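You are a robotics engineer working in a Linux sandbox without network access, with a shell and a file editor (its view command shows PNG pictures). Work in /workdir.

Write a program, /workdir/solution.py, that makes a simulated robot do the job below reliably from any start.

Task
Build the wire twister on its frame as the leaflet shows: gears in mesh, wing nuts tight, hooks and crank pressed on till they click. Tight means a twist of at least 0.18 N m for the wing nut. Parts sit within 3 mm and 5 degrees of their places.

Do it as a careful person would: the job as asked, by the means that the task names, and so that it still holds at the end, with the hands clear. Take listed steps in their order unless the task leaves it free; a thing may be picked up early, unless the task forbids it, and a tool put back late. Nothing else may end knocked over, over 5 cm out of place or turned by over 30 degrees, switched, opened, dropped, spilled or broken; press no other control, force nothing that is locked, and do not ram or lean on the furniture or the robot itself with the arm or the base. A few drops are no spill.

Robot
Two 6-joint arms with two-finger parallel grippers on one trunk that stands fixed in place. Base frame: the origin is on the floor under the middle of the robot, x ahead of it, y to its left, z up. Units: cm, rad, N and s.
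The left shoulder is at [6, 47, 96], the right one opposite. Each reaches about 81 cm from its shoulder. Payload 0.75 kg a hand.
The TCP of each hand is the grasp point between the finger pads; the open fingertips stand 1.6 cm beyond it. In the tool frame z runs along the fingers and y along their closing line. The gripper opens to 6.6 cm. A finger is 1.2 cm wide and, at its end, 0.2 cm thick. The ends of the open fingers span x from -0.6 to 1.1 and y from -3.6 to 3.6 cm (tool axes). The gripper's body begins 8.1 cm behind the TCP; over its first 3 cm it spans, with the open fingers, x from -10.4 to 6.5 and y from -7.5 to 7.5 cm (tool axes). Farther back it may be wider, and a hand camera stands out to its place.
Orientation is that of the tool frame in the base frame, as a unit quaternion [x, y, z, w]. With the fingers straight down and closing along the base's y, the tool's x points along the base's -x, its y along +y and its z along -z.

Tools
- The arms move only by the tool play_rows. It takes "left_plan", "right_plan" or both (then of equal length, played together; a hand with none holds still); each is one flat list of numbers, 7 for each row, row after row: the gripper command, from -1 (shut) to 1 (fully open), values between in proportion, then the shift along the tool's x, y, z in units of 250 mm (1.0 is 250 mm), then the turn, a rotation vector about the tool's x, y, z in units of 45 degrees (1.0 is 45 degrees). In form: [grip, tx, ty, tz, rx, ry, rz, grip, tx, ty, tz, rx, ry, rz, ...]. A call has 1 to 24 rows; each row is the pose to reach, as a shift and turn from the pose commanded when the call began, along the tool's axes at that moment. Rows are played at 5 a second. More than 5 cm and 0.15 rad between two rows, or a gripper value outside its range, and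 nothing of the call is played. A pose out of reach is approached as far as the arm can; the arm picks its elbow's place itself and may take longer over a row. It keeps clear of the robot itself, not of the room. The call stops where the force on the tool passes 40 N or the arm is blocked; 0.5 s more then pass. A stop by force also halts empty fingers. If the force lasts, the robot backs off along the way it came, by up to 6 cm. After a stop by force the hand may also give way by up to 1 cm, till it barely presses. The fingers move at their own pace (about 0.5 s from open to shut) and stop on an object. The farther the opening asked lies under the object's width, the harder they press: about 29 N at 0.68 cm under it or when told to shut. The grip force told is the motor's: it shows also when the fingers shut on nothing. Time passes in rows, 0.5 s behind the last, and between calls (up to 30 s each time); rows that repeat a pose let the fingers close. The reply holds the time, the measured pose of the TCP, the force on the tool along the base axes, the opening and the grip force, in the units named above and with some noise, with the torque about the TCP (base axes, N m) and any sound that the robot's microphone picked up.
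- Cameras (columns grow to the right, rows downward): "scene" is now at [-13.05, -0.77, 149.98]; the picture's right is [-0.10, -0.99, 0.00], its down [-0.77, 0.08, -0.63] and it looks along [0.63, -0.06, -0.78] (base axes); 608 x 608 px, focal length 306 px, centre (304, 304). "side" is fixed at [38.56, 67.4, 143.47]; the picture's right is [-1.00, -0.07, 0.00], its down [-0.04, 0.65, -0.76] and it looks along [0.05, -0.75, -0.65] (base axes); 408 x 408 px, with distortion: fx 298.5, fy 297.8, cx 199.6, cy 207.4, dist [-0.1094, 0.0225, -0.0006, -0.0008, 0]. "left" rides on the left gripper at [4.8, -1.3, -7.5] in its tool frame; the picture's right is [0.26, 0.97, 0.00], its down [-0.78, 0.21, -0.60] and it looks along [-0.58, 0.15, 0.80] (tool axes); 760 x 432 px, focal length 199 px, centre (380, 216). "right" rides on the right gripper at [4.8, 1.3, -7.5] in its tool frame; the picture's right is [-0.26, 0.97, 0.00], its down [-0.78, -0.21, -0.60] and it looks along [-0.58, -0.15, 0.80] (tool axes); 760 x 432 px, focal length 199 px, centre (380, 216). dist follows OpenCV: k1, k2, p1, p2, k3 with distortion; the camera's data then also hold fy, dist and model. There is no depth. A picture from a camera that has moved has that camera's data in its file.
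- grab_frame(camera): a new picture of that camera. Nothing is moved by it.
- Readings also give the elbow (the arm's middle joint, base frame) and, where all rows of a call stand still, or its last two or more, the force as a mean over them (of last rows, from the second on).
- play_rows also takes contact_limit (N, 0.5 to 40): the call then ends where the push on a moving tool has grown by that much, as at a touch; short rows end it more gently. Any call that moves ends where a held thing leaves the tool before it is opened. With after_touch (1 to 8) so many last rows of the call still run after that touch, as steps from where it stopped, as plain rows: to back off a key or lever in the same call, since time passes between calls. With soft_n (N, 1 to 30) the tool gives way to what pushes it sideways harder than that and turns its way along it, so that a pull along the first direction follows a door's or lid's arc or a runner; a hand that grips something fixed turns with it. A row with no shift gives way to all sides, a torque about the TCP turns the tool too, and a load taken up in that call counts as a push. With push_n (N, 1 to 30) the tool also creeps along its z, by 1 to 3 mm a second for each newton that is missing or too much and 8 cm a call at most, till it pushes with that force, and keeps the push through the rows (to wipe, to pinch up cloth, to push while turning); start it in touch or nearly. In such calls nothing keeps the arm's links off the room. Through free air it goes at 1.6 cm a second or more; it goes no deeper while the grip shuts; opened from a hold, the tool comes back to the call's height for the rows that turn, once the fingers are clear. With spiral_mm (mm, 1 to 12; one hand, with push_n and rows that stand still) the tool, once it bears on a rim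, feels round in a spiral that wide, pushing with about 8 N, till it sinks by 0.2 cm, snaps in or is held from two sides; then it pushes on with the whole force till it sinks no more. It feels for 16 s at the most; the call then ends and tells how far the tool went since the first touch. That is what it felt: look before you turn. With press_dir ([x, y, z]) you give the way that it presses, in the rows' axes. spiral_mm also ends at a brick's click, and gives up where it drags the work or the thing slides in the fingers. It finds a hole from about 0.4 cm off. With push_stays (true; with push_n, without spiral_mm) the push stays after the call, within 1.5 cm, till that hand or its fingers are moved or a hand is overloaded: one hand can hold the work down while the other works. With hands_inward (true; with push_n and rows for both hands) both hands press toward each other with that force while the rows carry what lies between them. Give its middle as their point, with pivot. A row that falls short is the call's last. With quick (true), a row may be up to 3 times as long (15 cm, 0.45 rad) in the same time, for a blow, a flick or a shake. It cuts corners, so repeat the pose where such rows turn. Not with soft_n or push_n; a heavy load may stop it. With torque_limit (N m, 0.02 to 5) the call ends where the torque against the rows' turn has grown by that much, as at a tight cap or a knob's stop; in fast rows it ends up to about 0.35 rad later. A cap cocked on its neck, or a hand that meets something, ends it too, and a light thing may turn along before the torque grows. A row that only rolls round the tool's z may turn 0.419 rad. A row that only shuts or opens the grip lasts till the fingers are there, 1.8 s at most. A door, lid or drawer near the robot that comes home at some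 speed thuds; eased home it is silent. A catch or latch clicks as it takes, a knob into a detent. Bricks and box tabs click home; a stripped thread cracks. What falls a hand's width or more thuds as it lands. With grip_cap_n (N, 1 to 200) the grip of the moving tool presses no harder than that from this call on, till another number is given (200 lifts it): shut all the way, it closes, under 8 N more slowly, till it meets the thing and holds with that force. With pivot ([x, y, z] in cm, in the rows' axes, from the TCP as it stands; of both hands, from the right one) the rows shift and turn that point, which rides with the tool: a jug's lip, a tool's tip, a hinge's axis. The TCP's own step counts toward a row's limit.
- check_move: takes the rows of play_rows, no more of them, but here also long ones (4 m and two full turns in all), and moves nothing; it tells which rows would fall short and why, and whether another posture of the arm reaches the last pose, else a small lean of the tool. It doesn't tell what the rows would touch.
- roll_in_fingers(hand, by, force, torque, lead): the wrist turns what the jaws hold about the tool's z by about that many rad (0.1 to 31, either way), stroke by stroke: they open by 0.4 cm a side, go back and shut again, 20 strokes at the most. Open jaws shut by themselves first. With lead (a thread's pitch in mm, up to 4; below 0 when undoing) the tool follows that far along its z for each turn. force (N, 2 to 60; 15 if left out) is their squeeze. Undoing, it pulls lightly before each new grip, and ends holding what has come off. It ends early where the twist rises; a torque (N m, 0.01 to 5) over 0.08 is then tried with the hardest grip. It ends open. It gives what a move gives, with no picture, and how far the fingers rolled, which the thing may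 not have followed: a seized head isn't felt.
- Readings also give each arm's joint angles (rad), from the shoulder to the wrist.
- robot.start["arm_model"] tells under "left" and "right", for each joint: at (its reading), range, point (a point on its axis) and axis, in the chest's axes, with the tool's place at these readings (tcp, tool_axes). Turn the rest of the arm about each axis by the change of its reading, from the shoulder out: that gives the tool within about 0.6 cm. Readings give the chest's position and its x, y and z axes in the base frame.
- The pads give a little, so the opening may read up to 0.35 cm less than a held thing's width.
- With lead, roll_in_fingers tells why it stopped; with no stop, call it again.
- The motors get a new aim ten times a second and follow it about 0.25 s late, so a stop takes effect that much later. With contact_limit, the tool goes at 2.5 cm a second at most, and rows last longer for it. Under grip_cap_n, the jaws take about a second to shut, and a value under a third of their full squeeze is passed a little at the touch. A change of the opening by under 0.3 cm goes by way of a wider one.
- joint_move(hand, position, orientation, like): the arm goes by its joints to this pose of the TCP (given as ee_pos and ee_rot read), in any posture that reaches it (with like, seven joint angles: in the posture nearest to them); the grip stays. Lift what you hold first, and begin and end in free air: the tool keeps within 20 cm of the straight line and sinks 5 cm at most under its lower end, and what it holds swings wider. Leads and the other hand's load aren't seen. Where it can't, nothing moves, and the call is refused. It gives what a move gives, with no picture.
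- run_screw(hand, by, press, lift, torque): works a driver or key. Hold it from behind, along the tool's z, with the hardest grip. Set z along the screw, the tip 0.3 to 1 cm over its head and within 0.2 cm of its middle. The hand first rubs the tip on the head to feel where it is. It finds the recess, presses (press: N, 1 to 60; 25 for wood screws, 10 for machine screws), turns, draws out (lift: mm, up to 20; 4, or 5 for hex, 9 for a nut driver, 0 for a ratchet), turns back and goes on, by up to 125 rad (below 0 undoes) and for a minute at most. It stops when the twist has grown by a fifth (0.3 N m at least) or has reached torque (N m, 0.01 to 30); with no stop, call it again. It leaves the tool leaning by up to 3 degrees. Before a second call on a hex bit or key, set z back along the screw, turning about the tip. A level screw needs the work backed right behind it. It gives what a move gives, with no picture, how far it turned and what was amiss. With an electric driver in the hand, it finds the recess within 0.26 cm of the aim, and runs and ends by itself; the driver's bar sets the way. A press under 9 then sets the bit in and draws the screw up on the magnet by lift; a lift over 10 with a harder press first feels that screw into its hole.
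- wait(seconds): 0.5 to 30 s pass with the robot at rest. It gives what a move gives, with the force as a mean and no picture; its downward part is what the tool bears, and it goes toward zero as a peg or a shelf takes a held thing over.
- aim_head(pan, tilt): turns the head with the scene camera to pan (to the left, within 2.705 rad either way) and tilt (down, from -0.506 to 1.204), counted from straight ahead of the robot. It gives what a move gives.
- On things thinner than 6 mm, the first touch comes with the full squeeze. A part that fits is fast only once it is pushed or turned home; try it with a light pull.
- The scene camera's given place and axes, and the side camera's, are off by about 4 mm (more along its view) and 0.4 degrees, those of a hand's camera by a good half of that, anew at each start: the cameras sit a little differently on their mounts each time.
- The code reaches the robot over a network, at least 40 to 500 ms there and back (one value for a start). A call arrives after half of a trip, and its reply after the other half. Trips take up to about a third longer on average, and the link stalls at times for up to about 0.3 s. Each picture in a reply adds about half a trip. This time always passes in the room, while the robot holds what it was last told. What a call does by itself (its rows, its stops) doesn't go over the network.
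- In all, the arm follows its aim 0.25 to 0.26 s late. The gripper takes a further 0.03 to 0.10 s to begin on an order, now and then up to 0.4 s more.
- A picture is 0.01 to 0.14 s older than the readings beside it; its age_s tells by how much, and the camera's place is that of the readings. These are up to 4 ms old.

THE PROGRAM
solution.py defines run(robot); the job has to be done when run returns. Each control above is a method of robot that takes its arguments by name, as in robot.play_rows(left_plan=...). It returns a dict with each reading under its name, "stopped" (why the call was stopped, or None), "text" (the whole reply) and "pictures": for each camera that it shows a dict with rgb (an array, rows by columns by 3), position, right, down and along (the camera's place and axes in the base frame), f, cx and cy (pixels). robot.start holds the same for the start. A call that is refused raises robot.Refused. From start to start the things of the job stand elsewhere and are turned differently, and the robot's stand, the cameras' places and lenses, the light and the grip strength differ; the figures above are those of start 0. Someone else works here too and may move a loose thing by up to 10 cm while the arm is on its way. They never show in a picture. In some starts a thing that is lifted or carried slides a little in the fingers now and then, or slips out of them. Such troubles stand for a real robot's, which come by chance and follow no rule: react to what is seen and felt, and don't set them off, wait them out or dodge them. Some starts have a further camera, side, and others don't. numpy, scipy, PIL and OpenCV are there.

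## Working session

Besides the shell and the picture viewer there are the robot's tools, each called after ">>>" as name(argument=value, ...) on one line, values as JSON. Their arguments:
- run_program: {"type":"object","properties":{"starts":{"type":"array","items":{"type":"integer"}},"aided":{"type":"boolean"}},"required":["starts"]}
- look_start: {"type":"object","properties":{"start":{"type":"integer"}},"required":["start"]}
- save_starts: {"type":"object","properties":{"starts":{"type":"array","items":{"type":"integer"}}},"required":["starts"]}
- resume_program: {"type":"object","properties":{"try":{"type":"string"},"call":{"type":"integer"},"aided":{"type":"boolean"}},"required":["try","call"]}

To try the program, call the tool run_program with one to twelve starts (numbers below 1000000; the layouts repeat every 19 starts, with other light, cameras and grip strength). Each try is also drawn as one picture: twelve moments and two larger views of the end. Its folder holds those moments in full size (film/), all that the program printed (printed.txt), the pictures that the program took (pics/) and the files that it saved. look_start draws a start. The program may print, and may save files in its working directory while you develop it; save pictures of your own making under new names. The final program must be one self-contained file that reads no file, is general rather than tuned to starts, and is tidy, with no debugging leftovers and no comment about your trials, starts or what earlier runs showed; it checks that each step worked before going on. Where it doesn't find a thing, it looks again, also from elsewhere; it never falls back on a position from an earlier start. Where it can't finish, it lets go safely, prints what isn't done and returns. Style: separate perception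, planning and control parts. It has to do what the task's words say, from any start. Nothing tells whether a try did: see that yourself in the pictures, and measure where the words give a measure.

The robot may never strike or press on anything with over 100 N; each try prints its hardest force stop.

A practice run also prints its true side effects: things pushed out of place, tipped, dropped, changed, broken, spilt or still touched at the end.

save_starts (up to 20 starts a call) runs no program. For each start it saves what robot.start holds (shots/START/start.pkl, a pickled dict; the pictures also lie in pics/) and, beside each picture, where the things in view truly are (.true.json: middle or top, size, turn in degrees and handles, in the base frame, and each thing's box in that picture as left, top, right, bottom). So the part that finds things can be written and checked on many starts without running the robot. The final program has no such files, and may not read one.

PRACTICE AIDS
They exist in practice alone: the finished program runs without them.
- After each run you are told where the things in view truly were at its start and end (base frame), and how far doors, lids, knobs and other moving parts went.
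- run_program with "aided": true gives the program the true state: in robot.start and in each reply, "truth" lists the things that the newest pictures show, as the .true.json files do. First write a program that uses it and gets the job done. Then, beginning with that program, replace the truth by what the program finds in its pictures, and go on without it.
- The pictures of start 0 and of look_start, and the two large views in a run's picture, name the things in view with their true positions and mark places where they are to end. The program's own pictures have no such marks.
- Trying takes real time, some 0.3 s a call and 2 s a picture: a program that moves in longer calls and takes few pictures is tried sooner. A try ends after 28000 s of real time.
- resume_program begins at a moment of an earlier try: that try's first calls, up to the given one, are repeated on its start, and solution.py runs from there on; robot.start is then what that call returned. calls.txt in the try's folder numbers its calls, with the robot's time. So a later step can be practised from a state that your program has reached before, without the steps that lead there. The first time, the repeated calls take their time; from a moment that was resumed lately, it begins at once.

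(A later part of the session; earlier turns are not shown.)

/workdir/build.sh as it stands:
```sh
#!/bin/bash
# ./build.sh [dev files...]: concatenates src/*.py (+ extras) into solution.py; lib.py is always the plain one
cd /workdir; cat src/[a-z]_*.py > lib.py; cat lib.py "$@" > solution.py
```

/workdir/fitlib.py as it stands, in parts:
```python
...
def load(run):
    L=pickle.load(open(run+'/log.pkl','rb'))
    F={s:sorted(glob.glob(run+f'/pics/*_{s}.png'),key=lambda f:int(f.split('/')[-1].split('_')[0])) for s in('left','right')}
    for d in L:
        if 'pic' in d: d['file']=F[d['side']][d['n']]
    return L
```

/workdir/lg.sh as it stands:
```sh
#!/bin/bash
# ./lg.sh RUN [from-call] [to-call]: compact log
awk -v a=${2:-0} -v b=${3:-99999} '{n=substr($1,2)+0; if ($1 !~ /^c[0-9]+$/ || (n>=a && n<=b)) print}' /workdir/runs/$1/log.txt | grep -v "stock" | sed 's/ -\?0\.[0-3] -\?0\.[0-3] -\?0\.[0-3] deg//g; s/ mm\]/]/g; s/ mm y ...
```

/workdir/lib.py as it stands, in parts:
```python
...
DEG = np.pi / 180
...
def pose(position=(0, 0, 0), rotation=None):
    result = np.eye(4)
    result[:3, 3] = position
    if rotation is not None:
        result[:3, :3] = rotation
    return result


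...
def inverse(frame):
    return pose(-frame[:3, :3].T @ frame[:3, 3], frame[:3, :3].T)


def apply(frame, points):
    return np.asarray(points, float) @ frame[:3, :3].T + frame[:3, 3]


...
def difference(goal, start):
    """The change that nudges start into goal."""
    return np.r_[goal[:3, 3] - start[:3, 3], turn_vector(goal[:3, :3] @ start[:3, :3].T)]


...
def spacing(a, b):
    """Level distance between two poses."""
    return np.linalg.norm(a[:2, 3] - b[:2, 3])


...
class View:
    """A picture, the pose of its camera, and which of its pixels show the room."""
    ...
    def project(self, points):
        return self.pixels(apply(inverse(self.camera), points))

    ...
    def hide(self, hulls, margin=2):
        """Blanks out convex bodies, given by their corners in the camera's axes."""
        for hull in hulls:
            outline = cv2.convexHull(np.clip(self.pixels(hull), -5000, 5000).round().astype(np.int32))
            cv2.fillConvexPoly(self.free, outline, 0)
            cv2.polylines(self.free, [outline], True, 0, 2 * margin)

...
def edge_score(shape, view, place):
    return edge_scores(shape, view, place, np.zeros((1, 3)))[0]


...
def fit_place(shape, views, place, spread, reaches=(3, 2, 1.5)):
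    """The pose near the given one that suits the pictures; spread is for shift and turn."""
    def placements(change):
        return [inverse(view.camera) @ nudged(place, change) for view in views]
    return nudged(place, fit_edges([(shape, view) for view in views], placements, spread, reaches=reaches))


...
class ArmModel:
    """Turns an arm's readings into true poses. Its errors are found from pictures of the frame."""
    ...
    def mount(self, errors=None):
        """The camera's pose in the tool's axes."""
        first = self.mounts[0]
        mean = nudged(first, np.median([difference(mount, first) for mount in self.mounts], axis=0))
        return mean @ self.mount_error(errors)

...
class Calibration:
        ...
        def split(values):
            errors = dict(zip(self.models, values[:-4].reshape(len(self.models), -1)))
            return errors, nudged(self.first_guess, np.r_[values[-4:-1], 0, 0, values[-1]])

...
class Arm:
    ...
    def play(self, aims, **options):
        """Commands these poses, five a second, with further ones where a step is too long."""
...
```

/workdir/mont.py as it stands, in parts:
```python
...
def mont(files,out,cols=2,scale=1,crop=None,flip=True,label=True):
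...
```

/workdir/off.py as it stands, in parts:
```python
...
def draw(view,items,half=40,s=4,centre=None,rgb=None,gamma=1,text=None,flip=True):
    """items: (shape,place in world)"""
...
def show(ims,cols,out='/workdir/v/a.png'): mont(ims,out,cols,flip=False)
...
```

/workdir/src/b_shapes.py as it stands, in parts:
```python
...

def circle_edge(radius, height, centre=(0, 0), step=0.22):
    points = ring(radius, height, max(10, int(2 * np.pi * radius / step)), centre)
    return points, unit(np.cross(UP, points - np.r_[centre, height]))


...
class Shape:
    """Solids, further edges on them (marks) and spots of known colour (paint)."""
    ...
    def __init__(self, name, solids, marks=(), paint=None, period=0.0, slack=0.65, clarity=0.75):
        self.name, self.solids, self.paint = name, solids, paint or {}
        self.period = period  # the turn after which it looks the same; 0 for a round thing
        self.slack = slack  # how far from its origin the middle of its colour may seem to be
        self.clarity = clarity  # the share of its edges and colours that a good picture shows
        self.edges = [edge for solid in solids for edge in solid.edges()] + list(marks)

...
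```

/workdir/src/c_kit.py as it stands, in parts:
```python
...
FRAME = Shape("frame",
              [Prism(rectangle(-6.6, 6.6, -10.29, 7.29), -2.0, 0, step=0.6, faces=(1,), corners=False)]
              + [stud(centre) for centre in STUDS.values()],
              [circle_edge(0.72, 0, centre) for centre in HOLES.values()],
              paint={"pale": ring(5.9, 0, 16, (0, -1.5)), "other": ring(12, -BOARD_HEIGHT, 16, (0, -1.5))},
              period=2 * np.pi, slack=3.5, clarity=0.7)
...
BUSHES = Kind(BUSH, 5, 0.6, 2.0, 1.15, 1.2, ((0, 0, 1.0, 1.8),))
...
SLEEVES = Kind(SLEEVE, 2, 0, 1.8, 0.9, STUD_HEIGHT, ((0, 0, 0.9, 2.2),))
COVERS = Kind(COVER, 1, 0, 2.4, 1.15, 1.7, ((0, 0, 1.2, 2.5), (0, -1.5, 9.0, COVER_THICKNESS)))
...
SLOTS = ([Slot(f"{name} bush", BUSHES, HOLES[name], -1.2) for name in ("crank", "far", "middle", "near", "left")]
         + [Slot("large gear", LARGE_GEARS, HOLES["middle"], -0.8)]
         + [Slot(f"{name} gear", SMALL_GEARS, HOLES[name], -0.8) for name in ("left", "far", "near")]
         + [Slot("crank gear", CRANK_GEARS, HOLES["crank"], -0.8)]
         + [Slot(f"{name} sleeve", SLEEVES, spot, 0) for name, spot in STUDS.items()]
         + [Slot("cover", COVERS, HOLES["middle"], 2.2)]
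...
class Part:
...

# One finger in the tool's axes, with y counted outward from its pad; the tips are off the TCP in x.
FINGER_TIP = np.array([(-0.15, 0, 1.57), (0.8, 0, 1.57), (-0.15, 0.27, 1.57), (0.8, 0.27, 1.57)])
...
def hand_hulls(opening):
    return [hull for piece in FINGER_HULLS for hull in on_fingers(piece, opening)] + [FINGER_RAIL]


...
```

```bash
cd /workdir; ./lg.sh 028_start0 400 | sed 's/the commanded pose is now the measured one//'
```

```text
c402 on [-.5 0 -6.5] [ .17 -.51 8.81] M (-.17 .38 .05) [51.8, -11.7, 81.4] -32.0 0 [80.3, 82.4]
c404 swung [-.5 .6 -6.3] [-13.56 -11.19 3.78] M (.22 -.17 .03) [51.8, -11.7, 81.4] -82.0 0 [80.3, 82.4]
c408 nut .72 [.3 -.3 0] [51.8, -11.7, 81.4] -82.0 0 [80.3, 82.4] #4 T(3.1 -.1 .9)
c414 fork 0 from 123 az -112.0 [.14 .37 .09] o 2.41 Fz -.50 Mz .05 nut [51.8, -11.7] 117.0 z80.3 sleeve [51.8, -11.7] -173.0 z76.6 cover [56.5, -5.1] -90.0 z78.8
c421 fork 1 from 143 az -111.7 [-.87 .46 -2.18] o 2.39 Fz -1.00 Mz .03 nut [51.8, -11.7] -64.0 z80.2 sleeve [51.8, -11.7] -173.0 z76.6 cover [56.5, -5.1] -90.0 z78.8
c429 fork 2 from 143 az -111.4 [.1 .94 .51] o 2.41 Fz -3.20 Mz .00 nut [51.8, -11.7] 116.0 z80.1 sleeve [51.8, -11.7] -173.0 z76.6 cover [56.5, -5.1] -90.0 z78.8
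c436 fork 3 from 144 az -111.3 [-.91 1.34 .73] o 2.39 Fz -1.10 Mz .01 nut [51.8, -11.7] -63.0 z80.1 sleeve [51.8, -11.7] -173.0 z76.6 cover [56.5, -5.1] -90.0 z78.8
c444 fork 4 from 144 az -111.3 [-.01 .21 -2.22] o 2.41 Fz -.80 Mz .00 nut [51.8, -11.7] 117.0 z80.0 sleeve [51.8, -11.7] -173.0 z76.6 cover [56.5, -5.1] -90.0 z78.8
c451 fork 5 from 144 az -111.2 [-.52 .53 -1.38] o 2.38 Fz -1.50 Mz .00 nut [51.8, -11.7] -64.0 z80.0 sleeve [51.8, -11.7] -173.0 z76.6 cover [56.5, -5.1] -90.0 z78.8
c458 fork 6 from 144 az -111.0 [-.09 .12 -.71] o 2.41 Fz -.50 Mz -.02 nut [51.8, -11.7] 117.0 z79.9 sleeve [51.8, -11.7] -173.0 z76.6 cover [56.5, -5.1] -90.0 z78.8
c465 fork 7 from 144 az -110.8 [-.07 1.26 .14] o 2.41 Fz -1.80 Mz .04 nut [51.8, -11.7] -64.0 z79.8 sleeve [51.8, -11.7] -173.0 z76.6 cover [56.5, -5.1] -90.0 z78.8
c472 fork 8 from 144 az -110.6 [.34 1.84 .16] o 2.41 Fz -2.10 Mz .00 nut [51.8, -11.7] 115.0 z79.8 sleeve [51.8, -11.7] -173.0 z76.6 cover [56.5, -5.1] -90.0 z78.8
c481 fork 9 from 144 az -110.6 [ .21 1.1 -2.58] o 2.42 Fz -1.10 Mz -.01 nut [51.8, -11.7] -65.0 z79.7 sleeve [51.8, -11.7] -173.0 z76.6 cover [56.5, -5.1] -90.0 z78.8
c490 fork 10 from 144 az -110.4 [-.16 .6 -1.52] o 2.44 Fz .10 Mz .03 nut [51.8, -11.7] 119.0 z79.6 sleeve [51.8, -11.7] -173.0 z76.6 cover [56.5, -5.1] -90.0 z78.8
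c497 TEXT play_rows stopped in row 23 (right hand): the torque grew by the amount asked; 
c498 fork 11 from 145 az -92.6 [-1.25 2.11 -1.02] o 2.43 Fz .10 Mz .05 nut [51.8, -11.7] -41.0 z79.6 sleeve [51.8, -11.7] -173.0 z76.6 cover [56.5, -5.1] -90.0 z78.8
c502 nut .71 [ 51.42 -11.67 79.54] -40.37 [51.8, -11.7, 80.6] -41.0 0 [79.6, 81.7] #5 T(3.8 -.3 .6 mm yaw -1 tilt 0)
c507 grip az 49.6 [.6 .78 1.98] o 3.49 Fz -.53 Mz .00 nut [51.8, -11.7] -41.0 z79.6 sleeve [51.8, -11.7] -173.0 z76.6 cover [56.5, -5.1] -90.0 z78.8
c508 TEXT play_rows stopped in row 3 (right hand): the torque grew by the amount asked; 
c509 lim .10 press 0 az 48.5 [.65 .83 1.87] o 3.49 Fz -.20 Mz -.15 nut [51.8, -11.7] -42.0 z79.6 sleeve [51.8, -11.7] -173.0 z76.6 cover [56.5, -5.1] -90.0 z78.8
c513 nut .73 [ 51.43 -11.69 79.54] -41.40 [51.8, -11.7, 80.6] -42.0 0 [79.6, 81.7] #6 T(3.7 -.1 .6 mm yaw -1 tilt 0)
c518 grip az 48.5 [.23 .21 1.49] o 3.48 Fz .26 Mz -.03 nut [51.8, -11.7] -42.0 z79.6 sleeve [51.8, -11.7] -173.0 z76.6 cover [56.5, -5.1] -90.0 z78.8
c519 TEXT play_rows stopped in row 3 (right hand): the torque grew by the amount asked; 
c520 lim .15 press 0 az 46.6 [.34 .35 1.52] o 3.48 Fz .60 Mz -.16 nut [51.8, -11.7] -44.0 z79.6 sleeve [51.8, -11.7] -173.0 z76.6 cover [56.5, -5.1] -90.0 z78.8
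c524 nut .71 [ 51.43 -11.67 79.54] -43.27 [51.8, -11.7, 80.6] -44.0 0 [79.6, 81.7] #7 T(3.7 -.3 .6 mm yaw -1 tilt 0)
c531 grip az 46.6 [.08 .08 .12] o 3.49 Fz -.65 Mz .00 nut [51.8, -11.7] -44.0 z79.6 sleeve [51.8, -11.7] -173.0 z76.6 cover [56.5, -5.1] -90.0 z78.8
c532 TEXT play_rows stopped in row 4 (right hand): the torque grew by the amount asked; 
c533 lim .20 press 0 az 44.2 [.27 .18 .12] o 3.49 Fz .80 Mz -.16 nut [51.8, -11.7] -46.0 z79.6 sleeve [51.8, -11.7] -173.0 z76.6 cover [56.5, -5.1] -90.0 z78.8
c537 nut .73 [ 51.44 -11.68 79.54] -45.46 [51.8, -11.7, 80.6] -46.0 0 [79.6, 81.7] #8 T(3.6 -.2 .6 mm yaw -1 tilt 0)
c543 grip az 44.5 [-.36 -.18 -1.37] o 3.49 Fz -.18 Mz .03 nut [51.8, -11.7] -46.0 z79.6 sleeve [51.8, -11.7] -173.0 z76.6 cover [56.5, -5.1] -90.0 z78.8
c544 TEXT play_rows stopped in row 24 (right hand): the torque grew by the amount asked; 
c545 lim .25 press 0 az 6.5 [ .13 .51 -.11] o 3.12 Fz .60 Mz -.18 nut [51.8, -11.7] -56.0 z79.6 sleeve [51.7, -11.7] -173.0 z76.6 cover [56.5, -5.1] -90.0 z78.8
c549 nut .70 [ 51.42 -11.7 79.54] -55.45 [51.8, -11.7, 80.6] -56.0 0 [79.6, 81.7] #9 T(3.8 .0 .6 mm yaw -1 tilt 0)
c554 grip az 34.7 [-.71 -.57 -1.67] o 3.48 Fz 8.07 Mz .03 nut [51.8, -11.7] -56.0 z79.6 sleeve [51.8, -11.7] -173.0 z76.6 cover [56.5, -5.1] -90.0 z78.8
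c555 TEXT play_rows stopped in row 20 (right hand): the torque grew by the amount asked; 
c556 lim .25 press 10 az 5.7 [.63 .2 2.58] o 3.18 Fz .70 Mz -.23 nut [51.8, -11.7] -57.0 z79.6 sleeve [51.8, -11.7] -173.0 z76.6 cover [56.5, -5.1] -90.0 z78.8
c560 nut .67 [ 51.42 -11.68 79.54] -57.02 [51.8, -11.7, 80.6] -57.0 0 [79.6, 81.7] #10 T(3.8 -.2 .6)
c568 grip az 33.0 [.33 .56 1.4 ] o 3.48 Fz 11.10 Mz -.03 nut [51.8, -11.7] -57.0 z79.6 sleeve [51.7, -11.7] -173.0 z76.6 cover [56.5, -5.1] -90.0 z78.8
c571 lim .30 press 10 az -7.9 [-2.34 3.93 3.8 ] o 1.97 Fz .17 Mz -.14 nut [51.5, -11.7] -49.0 z79.6 sleeve [51.5, -11.8] -174.0 z76.6 cover [56.4, -5.2] -91.0 z78.8
c575 nut .69 [ 51.18 -11.69 79.54] -48.99 [51.5, -11.7, 80.6] -49.0 0 [79.6, 81.7] #11 T(3.2 -.1 .6)
c582 grip az 41.1 [-.57 -.33 -1.02] o 3.50 Fz 14.65 Mz .04 nut [51.5, -11.7] -49.0 z79.6 sleeve [51.5, -11.8] -174.0 z76.6 cover [56.4, -5.2] -91.0 z78.8
c585 lim .40 press 15 az .2 [-1.7 3.71 6.39] o 2.07 Fz .68 Mz -.08 nut [51.3, -11.8] -46.0 z79.6 sleeve [51.3, -11.8] -175.0 z76.6 cover [56.2, -5.3] -92.0 z78.8
c589 nut .68 [ 50.94 -11.73 79.54] -44.99 [51.3, -11.8, 80.6] -45.0 0 [79.6, 81.7] #12 T(3.6 -.7 .6)
c594 grip az 44.9 [.61 .76 1.16] o 3.50 Fz 14.74 Mz -.01 nut [51.3, -11.8] -46.0 z79.6 sleeve [51.3, -11.8] -175.0 z76.6 cover [56.2, -5.3] -92.0 z78.8
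c597 lim .60 press 20 az 6.9 [3.67 .65 6.94] o 3.44 Fz 6.34 Mz .25 nut [51.3, -11.8] -73.0 z79.6 sleeve [51.3, -11.8] -175.0 z76.6 cover [56.2, -5.3] -92.0 z78.8
c601 nut .75 [ 50.97 -11.72 79.54] -73.44 [51.3, -11.8, 80.6] -73.0 0 [79.6, 81.7] #13 T(3.3 -.8 .6)
c607 grip az 16.7 [-1.08 -.1 -1.56] o 3.49 Fz 14.08 Mz .06 nut [51.3, -11.7] -73.0 z79.6 sleeve [51.3, -11.8] -175.0 z76.6 cover [56.2, -5.3] -92.0 z78.8
c610 lim .90 press 20 az -24.5 [-2.86 4.97 3.87] o 2.02 Fz 5.05 Mz -.10 nut [51.3, -11.7] -69.0 z79.6 sleeve [51.3, -11.8] -175.0 z76.6 cover [56.2, -5.3] -92.0 z78.8
```

```bash
cd /workdir
cat > /tmp/a1.py <<'E'
import json,glob
for n in range(19):
    T={}
    for f in glob.glob(f'/workdir/shots/{n}/**/*.true.json',recursive=True):
        d=json.load(open(f))
        for t in (d if isinstance(d,list) else d.get('things',[])):
            if 'centre' in t: T[(t['name'],round(t['centre'][0]),round(t['centre'][1]))]=t
    b=sorted([t[1:] for t in T if 'bush' in t[0]],key=lambda p:p[1])
    print(n,b[0],b[-1],[ (t,T[t]['yaw'],T[t]['size']) for t in T if not any(k in t[0] for k in('nut','hook','sleeve','cover','gear','bush'))])
E
python3 /tmp/a1.py; python3 -c "
from mont import *
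mont(['shots/%d/pics/000_scene.png'%i for i in (1,5,10,12,15,17)],'v/a.png',3,1.3,(60,180,440,400))"; ls shots/1/pics
```

```text
0 (37, 6) (36, 25) []
1 (45, -2) (44, 18) []
2 (39, 6) (36, 26) []
3 (35, 7) (38, 27) []
4 (38, 4) (44, 23) []
5 (35, 8) (44, 26) []
6 (35, 10) (42, 28) []
7 (40, 7) (41, 27) []
8 (33, 3) (41, 21) []
9 (40, 0) (41, 20) []
10 (40, 9) (36, 29) []
11 (41, -5) (35, 14) []
12 (37, 4) (34, 24) []
13 (33, 4) (35, 24) []
14 (41, 3) (34, 22) []
15 (31, -1) (42, 15) []
16 (42, 6) (42, 26) []
17 (31, 1) (39, 19) []
18 (30, 0) (40, 18) []
000_left.json
000_left.png
000_left.true.json
000_right.json
000_right.png
000_right.true.json
000_scene.json
000_scene.png
000_scene.true.json
000_side.json
000_side.png
000_side.true.json
```

View /workdir/v/a.png

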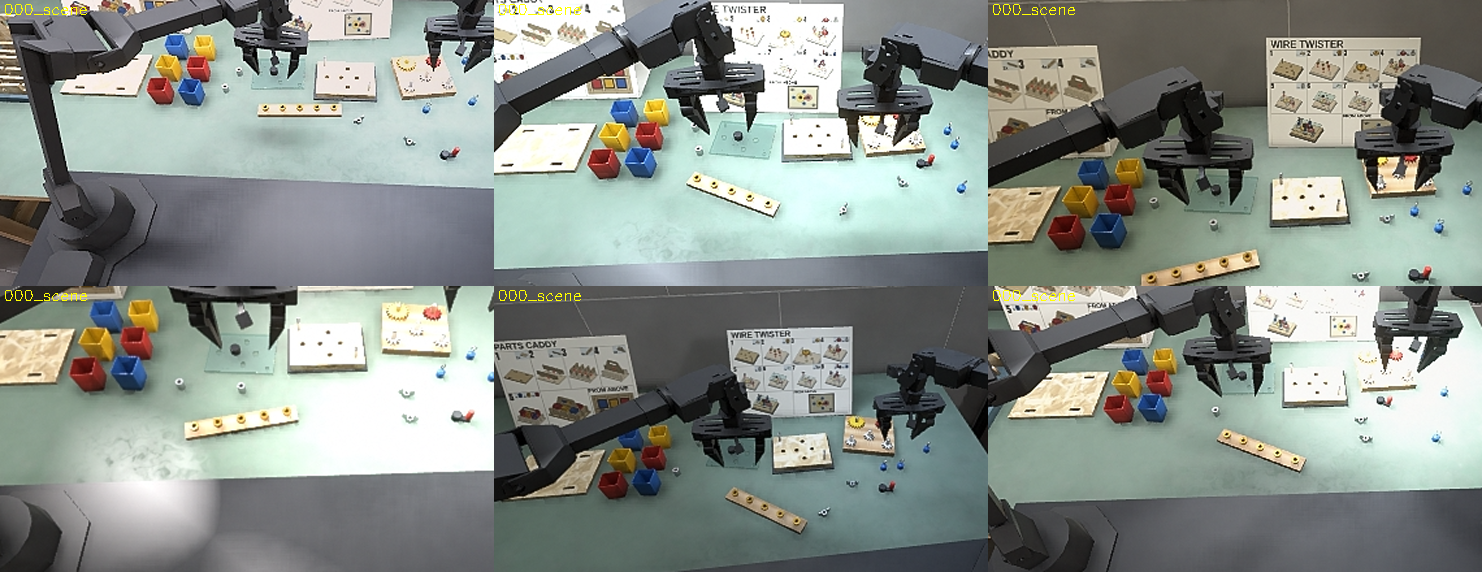

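```bash
cd /workdir; cat off.py; ls runs/017_start4/pics | wc -l; ls runs/017_start4/pics | head -8; cat runs/017_start4/pics/$(ls runs/017_start4/pics | grep json | sed -n 20p) | cut -c1-600; ls /tmp/*.py
```

```text
"""offline helpers"""
import sys,pickle,glob,time;sys.path.insert(0,'/workdir')
from lib import *
from mont import mont,zoom
np.set_printoptions(precision=2,suppress=True,linewidth=200)
def old_log(run):
    L=pickle.load(open(f'/workdir/runs/{run}/log.pkl','rb'))
    F={s:sorted(glob.glob(f'/workdir/runs/{run}/pics/*_{s}.png'),key=lambda f:int(f.split('/')[-1].split('_')[0])) for s in('left','right')}
    out=[]
    for d in L:
        if 'pic' in d:
            s=d['side'];d['file']=F[s][d['n']];d['pic']['rgb']=cv2.imread(d['file'])[...,::-1]
            d['q']=np.array(d[s+'_joint angles'])[[0,1,3,4,5,6]]*JOINT_SIGNS[s]
            d['read']=pose(d[s+'_ee_pos'],Rotation.from_quat(d[s+'_ee_rot']).as_matrix());d['given']=camera_pose(d['pic']);d['op']=d[s+'_opening'];out.append(d)
        elif 'scene' in d: out.append(d)
    return out
def draw(view,items,half=40,s=4,centre=None,rgb=None,gamma=1,text=None,flip=True):
    """items: (shape,place in world)"""
    im=np.clip(view.image if rgb is None else rgb,0,255).astype('u1')[...,::-1]
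    C=[view.normals(*seen_contour(sh,inverse(view.camera)@pl)) for sh,pl in items]
    hx,hy=(half,half) if np.isscalar(half) else half
    c=np.clip((C[0][0].mean(0) if centre is None else np.array(centre)),0,im.shape[1::-1]).round().astype(int)
    o=c-[hx,hy];P=400
    im=cv2.copyMakeBorder(im,P,P,P,P,0)[o[1]+P:o[1]+P+2*hy,o[0]+P:o[0]+P+2*hx]
    im=cv2.resize((255*(im/255.)**gamma).astype('u1'),None,fx=s,fy=s,interpolation=cv2.INTER_CUBIC)
    for uv,n in C:
        for p,ok in zip(uv,view.shows(uv)):
            cv2.circle(im,tuple(int(v) for v in np.clip((p-o)*s-.5,-99,9999).round()),1,(255,0,255) if ok else (255,255,0),-1)
    if flip and view.image.shape[1]==760: im=im[::-1,::-1].copy()
    if text: cv2.putText(im,text,(2,12),0,.42,(0,255,255),1)
    return im
def show(ims,cols,out='/workdir/v/a.png'): mont(ims,out,cols,flip=False)
def start0_views():
    M,frame=pickle.load(open('/tmp/cal11.pkl','rb'))[0];out={}
    for run in('009','010','011'):
        for i,d in enumerate(e for e in old_log(run+'_start0') if 'pic' in e):
            d['v']=View(d['pic'],M[d['side']].camera(d['q'],d['given']));out[int(run),i]=d
    return out,M,frame
def rectify(v,c,w=2,z0=-.5,z1=4.5,s=60,axis=None,top=False,gamma=.8):
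    c=np.array(c,float);d=unit(np.r_[(c-v.camera[:3,3])[:2],0]);e=np.cross(d,UP) if axis is None else np.array(axis,float)
    up=np.cross(UP,e) if top else UP
    X,Z=np.meshgrid(np.arange(-w,w,1/s),np.arange(z1,z0,-1/s));uv=v.project(c+X[...,None]*e+Z[...,None]*up).astype('f4')-.5
    im=cv2.remap(v.raw if hasattr(v,'raw') else v.image,uv,None,cv2.INTER_CUBIC);im=(255*(np.clip(im,0,255)/255)**gamma).astype('u1')[...,::-1].copy()
    for x in np.arange(np.ceil(-w*2)/2,w,.5):
        for z in np.arange(np.ceil(z0*2)/2,z1,.5): cv2.circle(im,(int((x+w)*s),int((z1-z)*s)),2 if x%1==0 and z%1==0 else 1,(0,0,255) if x and z else (255,0,255),-1)
    for z in np.arange(np.ceil(z0),z1):cv2.putText(im,'%d'%z,(1,int((z1-z)*s)+4),0,.4,(0,255,255),1)
    return im
166
000_left.json
000_left.png
000_right.json
000_right.png
000_scene.json
000_scene.png
000_side.json
000_side.png
{"position": [32.99, -28.38, 102.57], "right": [0.3106, 0.9504, -0.0163], "down": [0.7897, -0.2485, 0.5609], "along": [0.529, -0.1871, -0.8277], "f": 198.8, "cx": 380.0, "cy": 216.0, "age_s": 0.044}
/tmp/a.py
/tmp/a1.py
/tmp/a2.py
/tmp/ba.py
/tmp/c1.py
/tmp/c2.py
/tmp/cal.py
/tmp/fi.py
/tmp/k.py
/tmp/k1.py
/tmp/k2.py
/tmp/k3.py
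/tmp/k4.py
/tmp/k5.py
/tmp/k6.py
/tmp/k7.py
/tmp/k8.py
/tmp/m1.py
/tmp/m2.py
/tmp/p1.py
/tmp/p2.py
/tmp/p3.py
/tmp/p4.py
/tmp/resume_blob.py
/tmp/t2.py
/tmp/top.py
/tmp/trk.py
/tmp/v1.py
/tmp/x1.py
/tmp/x2.py
/tmp/xc.py
```

```bash
cd /workdir; python3 - <<'E'
p='src/b_shapes.py'; s=open(p).read()
s=s.replace('''def circle_edge(''','''class Mounted:
    """A solid set at a place within a greater shape. One that is not drawn only hides others."""

    def __init__(self, solid, place, drawn):
        self.solid, self.place, self.back, self.drawn = solid, place, inverse(place), drawn

    def edges(self):
        return moved_edges(self.solid.edges(), self.place) if self.drawn else []

    def silhouette(self, eye):
        return moved_edges(self.solid.silhouette(apply(self.back, eye)), self.place) if self.drawn else []

    def contains(self, points):
        return self.solid.contains(apply(self.back, points))


def moved_edges(edges, place):
    return [(apply(place, points), tangents @ place[:3, :3].T) for points, tangents in edges]


def circle_edge(''',1)
s=s.replace("""        self.name, self.solids, self.paint = name, solids, paint or {}
""","""        self.name, self.solids, self.marks, self.paint = name, solids, list(marks), paint or {}
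""").replace("for edge in solid.edges()] + list(marks)","for edge in solid.edges()] + self.marks")
import re
s=re.sub(r"\n    def hull\(self\):\n.*\n","",s)
open(p,'w').write(s)
p='src/c_kit.py'; s=open(p).read()
s=s.replace('''# One finger in''','''def assembly_shape(parts):
    """The frame with these parts on it, whose places are in its axes. Teeth, wings and sleeves have play."""
    solids, marks = list(FRAME.solids), list(FRAME.marks)
    for part in parts:
        solids += [Mounted(solid, part.place, isinstance(solid, Lathe) and part.kind is not SLEEVES)
                   for solid in part.kind.shape.solids]
        marks += moved_edges(part.kind.shape.marks, part.place) if part.kind in (BUSHES, COVERS) else []
    return Shape("frame", solids, marks, FRAME.paint, FRAME.period, FRAME.slack, FRAME.clarity)


# One finger in''')
open(p,'w').write(s)
E
./build.sh; cat >> off.py <<'E'
import json
def run_views(run):
    """the noted views of a dev run, with the fingers hidden"""
    d=pickle.load(open(f'/workdir/runs/{run}/dev.pkl','rb'));M={}
    for s,(e,m) in d['models'].items(): M[s]=ArmModel(s);M[s].errors=e;M[s].mounts=m
    calls=[l.split() for l in open(f'/workdir/runs/{run}/calls.txt') if l[0].isdigit()]
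    fs=sorted(glob.glob(f'/workdir/runs/{run}/pics/*.png'),key=lambda f:int(f.split('/')[-1].split('_')[0]))
    J={f:json.load(open(f[:-3]+'json')) for f in fs};out=[]
    for s in d['shots']:
        if not s['side']: continue
        c=[f for f in fs if s['side'] in f and not f.split('/')[-1].startswith('000')]
        grabs=[int(l[0]) for l in calls if l[-1]=='grab_frame' or 'grab_frame' in l]
        allf=[f for f in fs if not f.split('/')[-1].startswith('000')]
        f=allf[len(allf)-len(grabs)+grabs.index(s['call'])]
        if s['side'] not in f: continue
        p=dict(J[f]);p['rgb']=cv2.imread(f)[...,::-1];v=View(p,s['camera'])
        v.hide([apply(inverse(M[s['side']].mount()),h) for h in hand_hulls(s['opening'])]);s['v']=v;s['file']=f;out.append(s)
    return out,d
E
cat > /tmp/a3.py <<'E'
from off import *
run=sys.argv[1]
S,d=run_views(run);F=d['frame'];k=-1;ims=[]
slot_i=0;built=[]
for s in S:
    if s['tag'] not in('held','placed') or spacing(s['place'],F)>11: continue
    near=min(SLOTS,key=lambda t:np.linalg.norm(apply(F,(*t.spot,0))[:2]-s['place'][:2,3])+9*(t.kind.shape.name!=s['shape']))
    if s['tag']=='placed': built.append(Part(near.kind,inverse(F)@s['place'])); built[-1].place[:3,3]=(*near.spot,near.height)
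    t=time.time();A=assembly_shape(built);v=s['v']
    if s['tag']=='held': v.hide([apply(inverse(v.camera)@s['place'],np.vstack([p for p,_ in near.kind.shape.edges]+[np.zeros((1,3))]))]) if near.kind is not COVERS else 0
    P=fit_place(A,[v],F,[.15,.15,.1,.003,.003,.01],(3,2,1.5))
    g=pose((*near.spot,near.height+near.kind.depth))
    print(s['n'],s['tag'],near.name,s['side'],'%.2f %.2f'%(edge_score(A,v,F),edge_score(A,v,P)),10*difference(P@g,F@g)[:3],difference(P,F)[3:]/DEG,'%.2f'%(time.time()-t))
    if s['tag']=='held' and len(built) in(3,9,11,12): ims.append(draw(v,[(A,P)],(230,150),1,centre=(380,170)))
show(ims[:4],2)
E
PYTHONPATH=/workdir python3 /tmp/a3.py 017_start0
```

```text
Traceback (most recent call last):
  File "/tmp/a3.py", line 1, in <module>
    from off import *
  File "/workdir/off.py", line 3, in <module>
    from lib import *
  File "/workdir/lib.py", line 10, in <module>
    import cv2
ModuleNotFoundError: No module named 'cv2'
```

View /workdir/v/a.png

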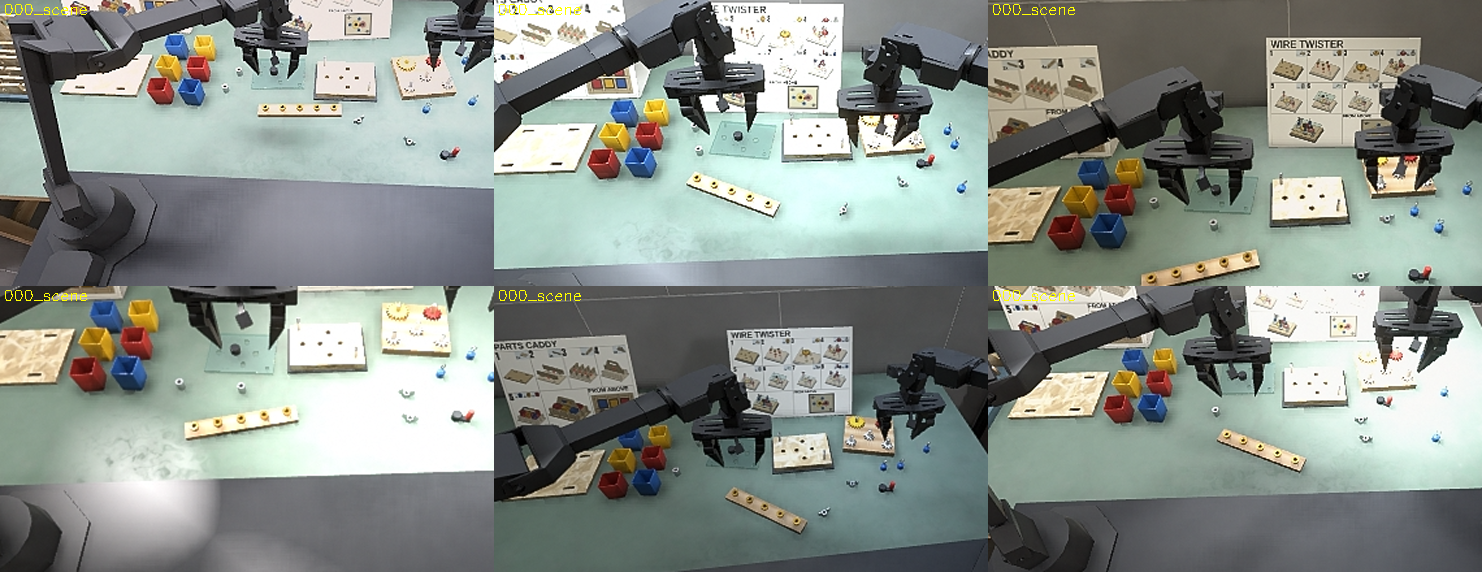

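```bash
cd /workdir; sed -i '1s/.*/import sys; sys.path.insert(0,"\/workdir")\nfrom off import */' /tmp/a3.py; python3 /tmp/a3.py 017_start0
```

```text
3 held crank bush right 0.91 0.91 [ 0.13 -0.09 -0.18] [0.12 0.05 0.07] 0.09
4 placed crank bush right 0.89 0.91 [-0.22 -0.2  -0.13] [0.04 0.09 0.13] 0.08
7 held far bush right 0.80 0.87 [ 0.4   0.34 -0.42] [0.13 0.15 0.2 ] 0.08
8 placed far bush right 0.85 0.90 [ 0.31 -0.19 -0.51] [0.13 0.14 0.17] 0.08
11 held middle bush right 0.78 0.80 [ 0.29 -0.26 -0.06] [0.09 0.09 0.14] 0.09
12 placed middle bush right 0.68 0.69 [ 0.28 -0.07 -0.12] [0.12 0.06 0.09] 0.10
15 held near bush left 0.52 0.61 [-0.36  0.24 -0.59] [-0.05  0.01 -0.15] 0.13
16 placed near bush left 0.64 0.67 [-0.16 -0.21 -0.33] [-0.09  0.05 -0.08] 0.17
19 held left bush left 0.65 0.66 [-0.22  0.3   0.22] [-0.12  0.08  0.02] 0.17
20 placed left bush left 0.69 0.71 [0.07 0.33 0.27] [-0.13  0.09 -0.07] 0.13
23 held large gear right 0.72 0.74 [ 0.24 -0.13 -0.07] [0.13 0.07 0.22] 0.12
24 placed large gear right 0.75 0.79 [ 0.21 -0.2  -0.05] [0.16 0.07 0.19] 0.13
27 held left gear right 0.65 0.68 [ 0.19 -0.1   0.15] [0.02 0.1  0.01] 0.19
28 placed left gear right 0.64 0.63 [ 0.04  0.05 -0.37] [-0.09 -0.01 -0.17] 0.23
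32 held far gear right 0.69 0.72 [ 0.28 -0.14 -0.44] [0.12 0.1  0.13] 0.23
33 placed far gear right 0.64 0.68 [ 0.36  0.07 -0.36] [0.14 0.09 0.13] 0.22
37 held near gear right 0.76 0.77 [ 0.03 -0.25 -0.06] [0.14 0.03 0.14] 0.29
38 placed near gear right 0.71 0.71 [-0.    0.12  0.26] [0.04 0.01 0.04] 0.30
42 held crank gear right 0.55 0.56 [ 0.02 -0.06 -0.09] [0.07 0.07 0.08] 0.26
43 placed crank gear right 0.68 0.70 [ 0.1  -0.36 -0.4 ] [0.11 0.08 0.05] 0.22
47 held far sleeve left 0.48 0.54 [-0.37  0.24  0.14] [-0.08  0.01  0.09] 0.26
48 placed far sleeve left 0.41 0.41 [-0.5   0.3  -0.18] [-0.08 -0.01  0.32] 0.28
54 held near sleeve right 0.54 0.55 [ 0.   -0.12 -0.53] [-0.01 -0.04  0.09] 0.36
55 placed near sleeve right 0.55 0.56 [ 0.18  0.02 -0.36] [-0.02  0.01  0.04] 0.35
58 held cover left 0.26 0.28 [-0.19  0.17 -0.1 ] [ 0.05  0.07 -0.27] 0.35
59 placed cover left 0.50 0.54 [-0.   -0.11 -0.06] [-0.02  0.18 -0.16] 0.39
```

```bash
cd /workdir; cat > /tmp/a4.py <<'E'
import sys; sys.path.insert(0,"/workdir")
from off import *
S,d=run_views('017_start0');F=d['frame'];ims=[]
for s in S:
    if s['n'] in(4,12,20,59):
        v=s['v'];X,Y=np.meshgrid(np.arange(9,-9,-.04),np.arange(10,-13,-.04),indexing='ij')
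        uv=v.project(apply(F,np.stack([X,Y,0*X-2.0],-1))).astype('f4')-.5
        im=cv2.remap(v.image,uv,None,cv2.INTER_LINEAR).astype('u1')[...,::-1].copy()
        for x in range(-8,9):
            for y in range(-12,10): cv2.circle(im,(int((10-y)*25),int((9-x)*25)),1,(0,0,255) if x and y else (255,0,255),-1)
        ims.append(im)
show(ims,2)
E
python3 /tmp/a4.py
```

```text
(no output)
```

View /workdir/v/a.png

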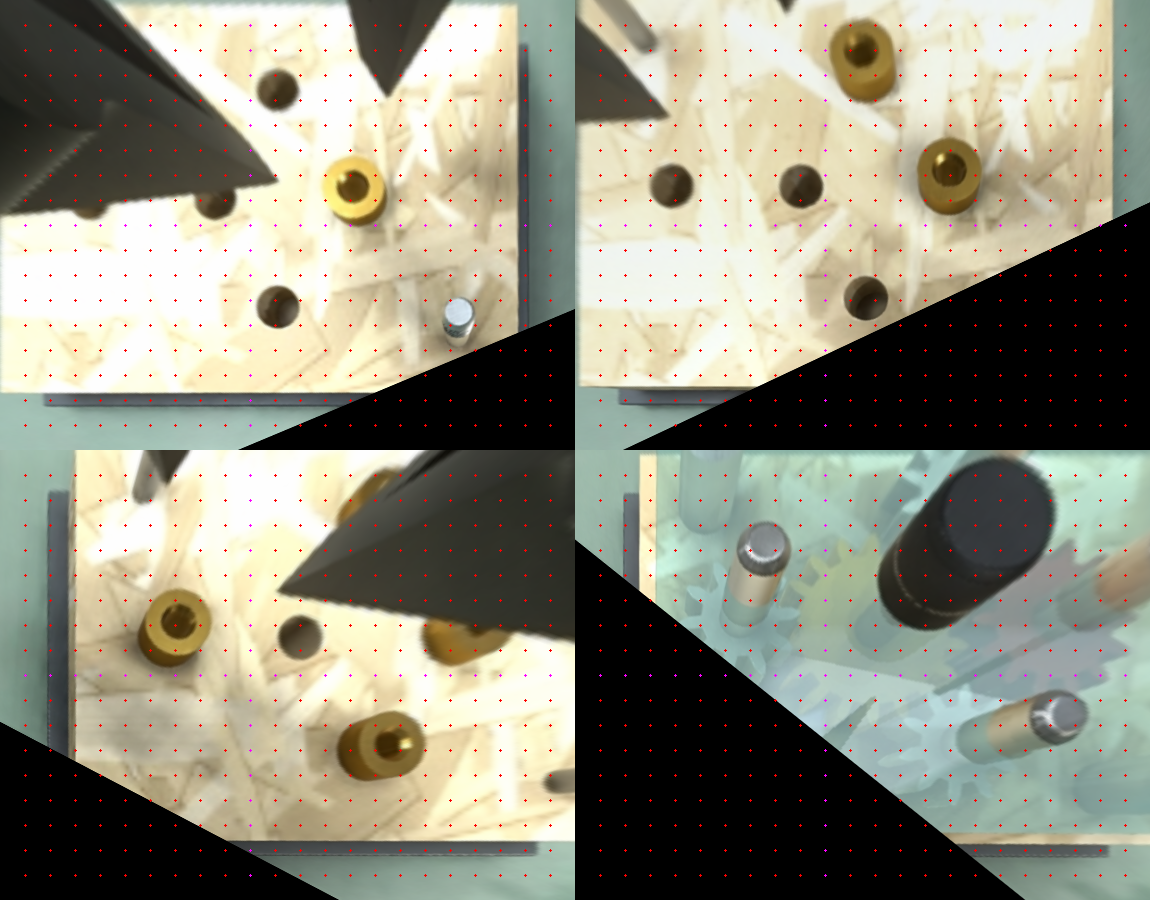

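```bash
cd /workdir; cp -r src /tmp/src_bak1; python3 - <<'E'
import pickle
s=pickle.load(open('/workdir/shots/0/start.pkl','rb'))
print(s['arm_model']['right']['range'], s['arm_model']['left']['range']); print(s.keys())
E
grep -h -i "click\|sound\|thud\|crack" -r runs/*/log.txt runs/*/printed.txt | cut -c1-200 | sort | uniq -c | sort -rn | head
```

```text
[[-3.05433, 3.05433], [-1.81514, 1.22173], [0.0, 0.0], [0.03491, 3.10669], [-3.05433, 3.05433], [-1.8326, 2.19911], [-3.05433, 3.05433]] [[-3.05433, 3.05433], [-1.81514, 1.22173], [0.0, 0.0], [0.03491, 3.10669], [-3.05433, 3.05433], [-1.8326, 2.19911], [-3.05433, 3.05433]]
dict_keys(['stopped', 'text', 'time', 'left_ee_pos', 'left_ee_rot', 'left_ft_force', 'left_moment', 'left_opening', 'left_grip_force', 'left_joint angles', 'left_elbow', 'right_ee_pos', 'right_ee_rot', 'right_ft_force', 'right_moment', 'right_opening', 'right_grip_force', 'right_joint angles', 'right_elbow', 'chest position', 'chest axes', 'head pan, tilt', 'pictures', 'arm_model'])
```

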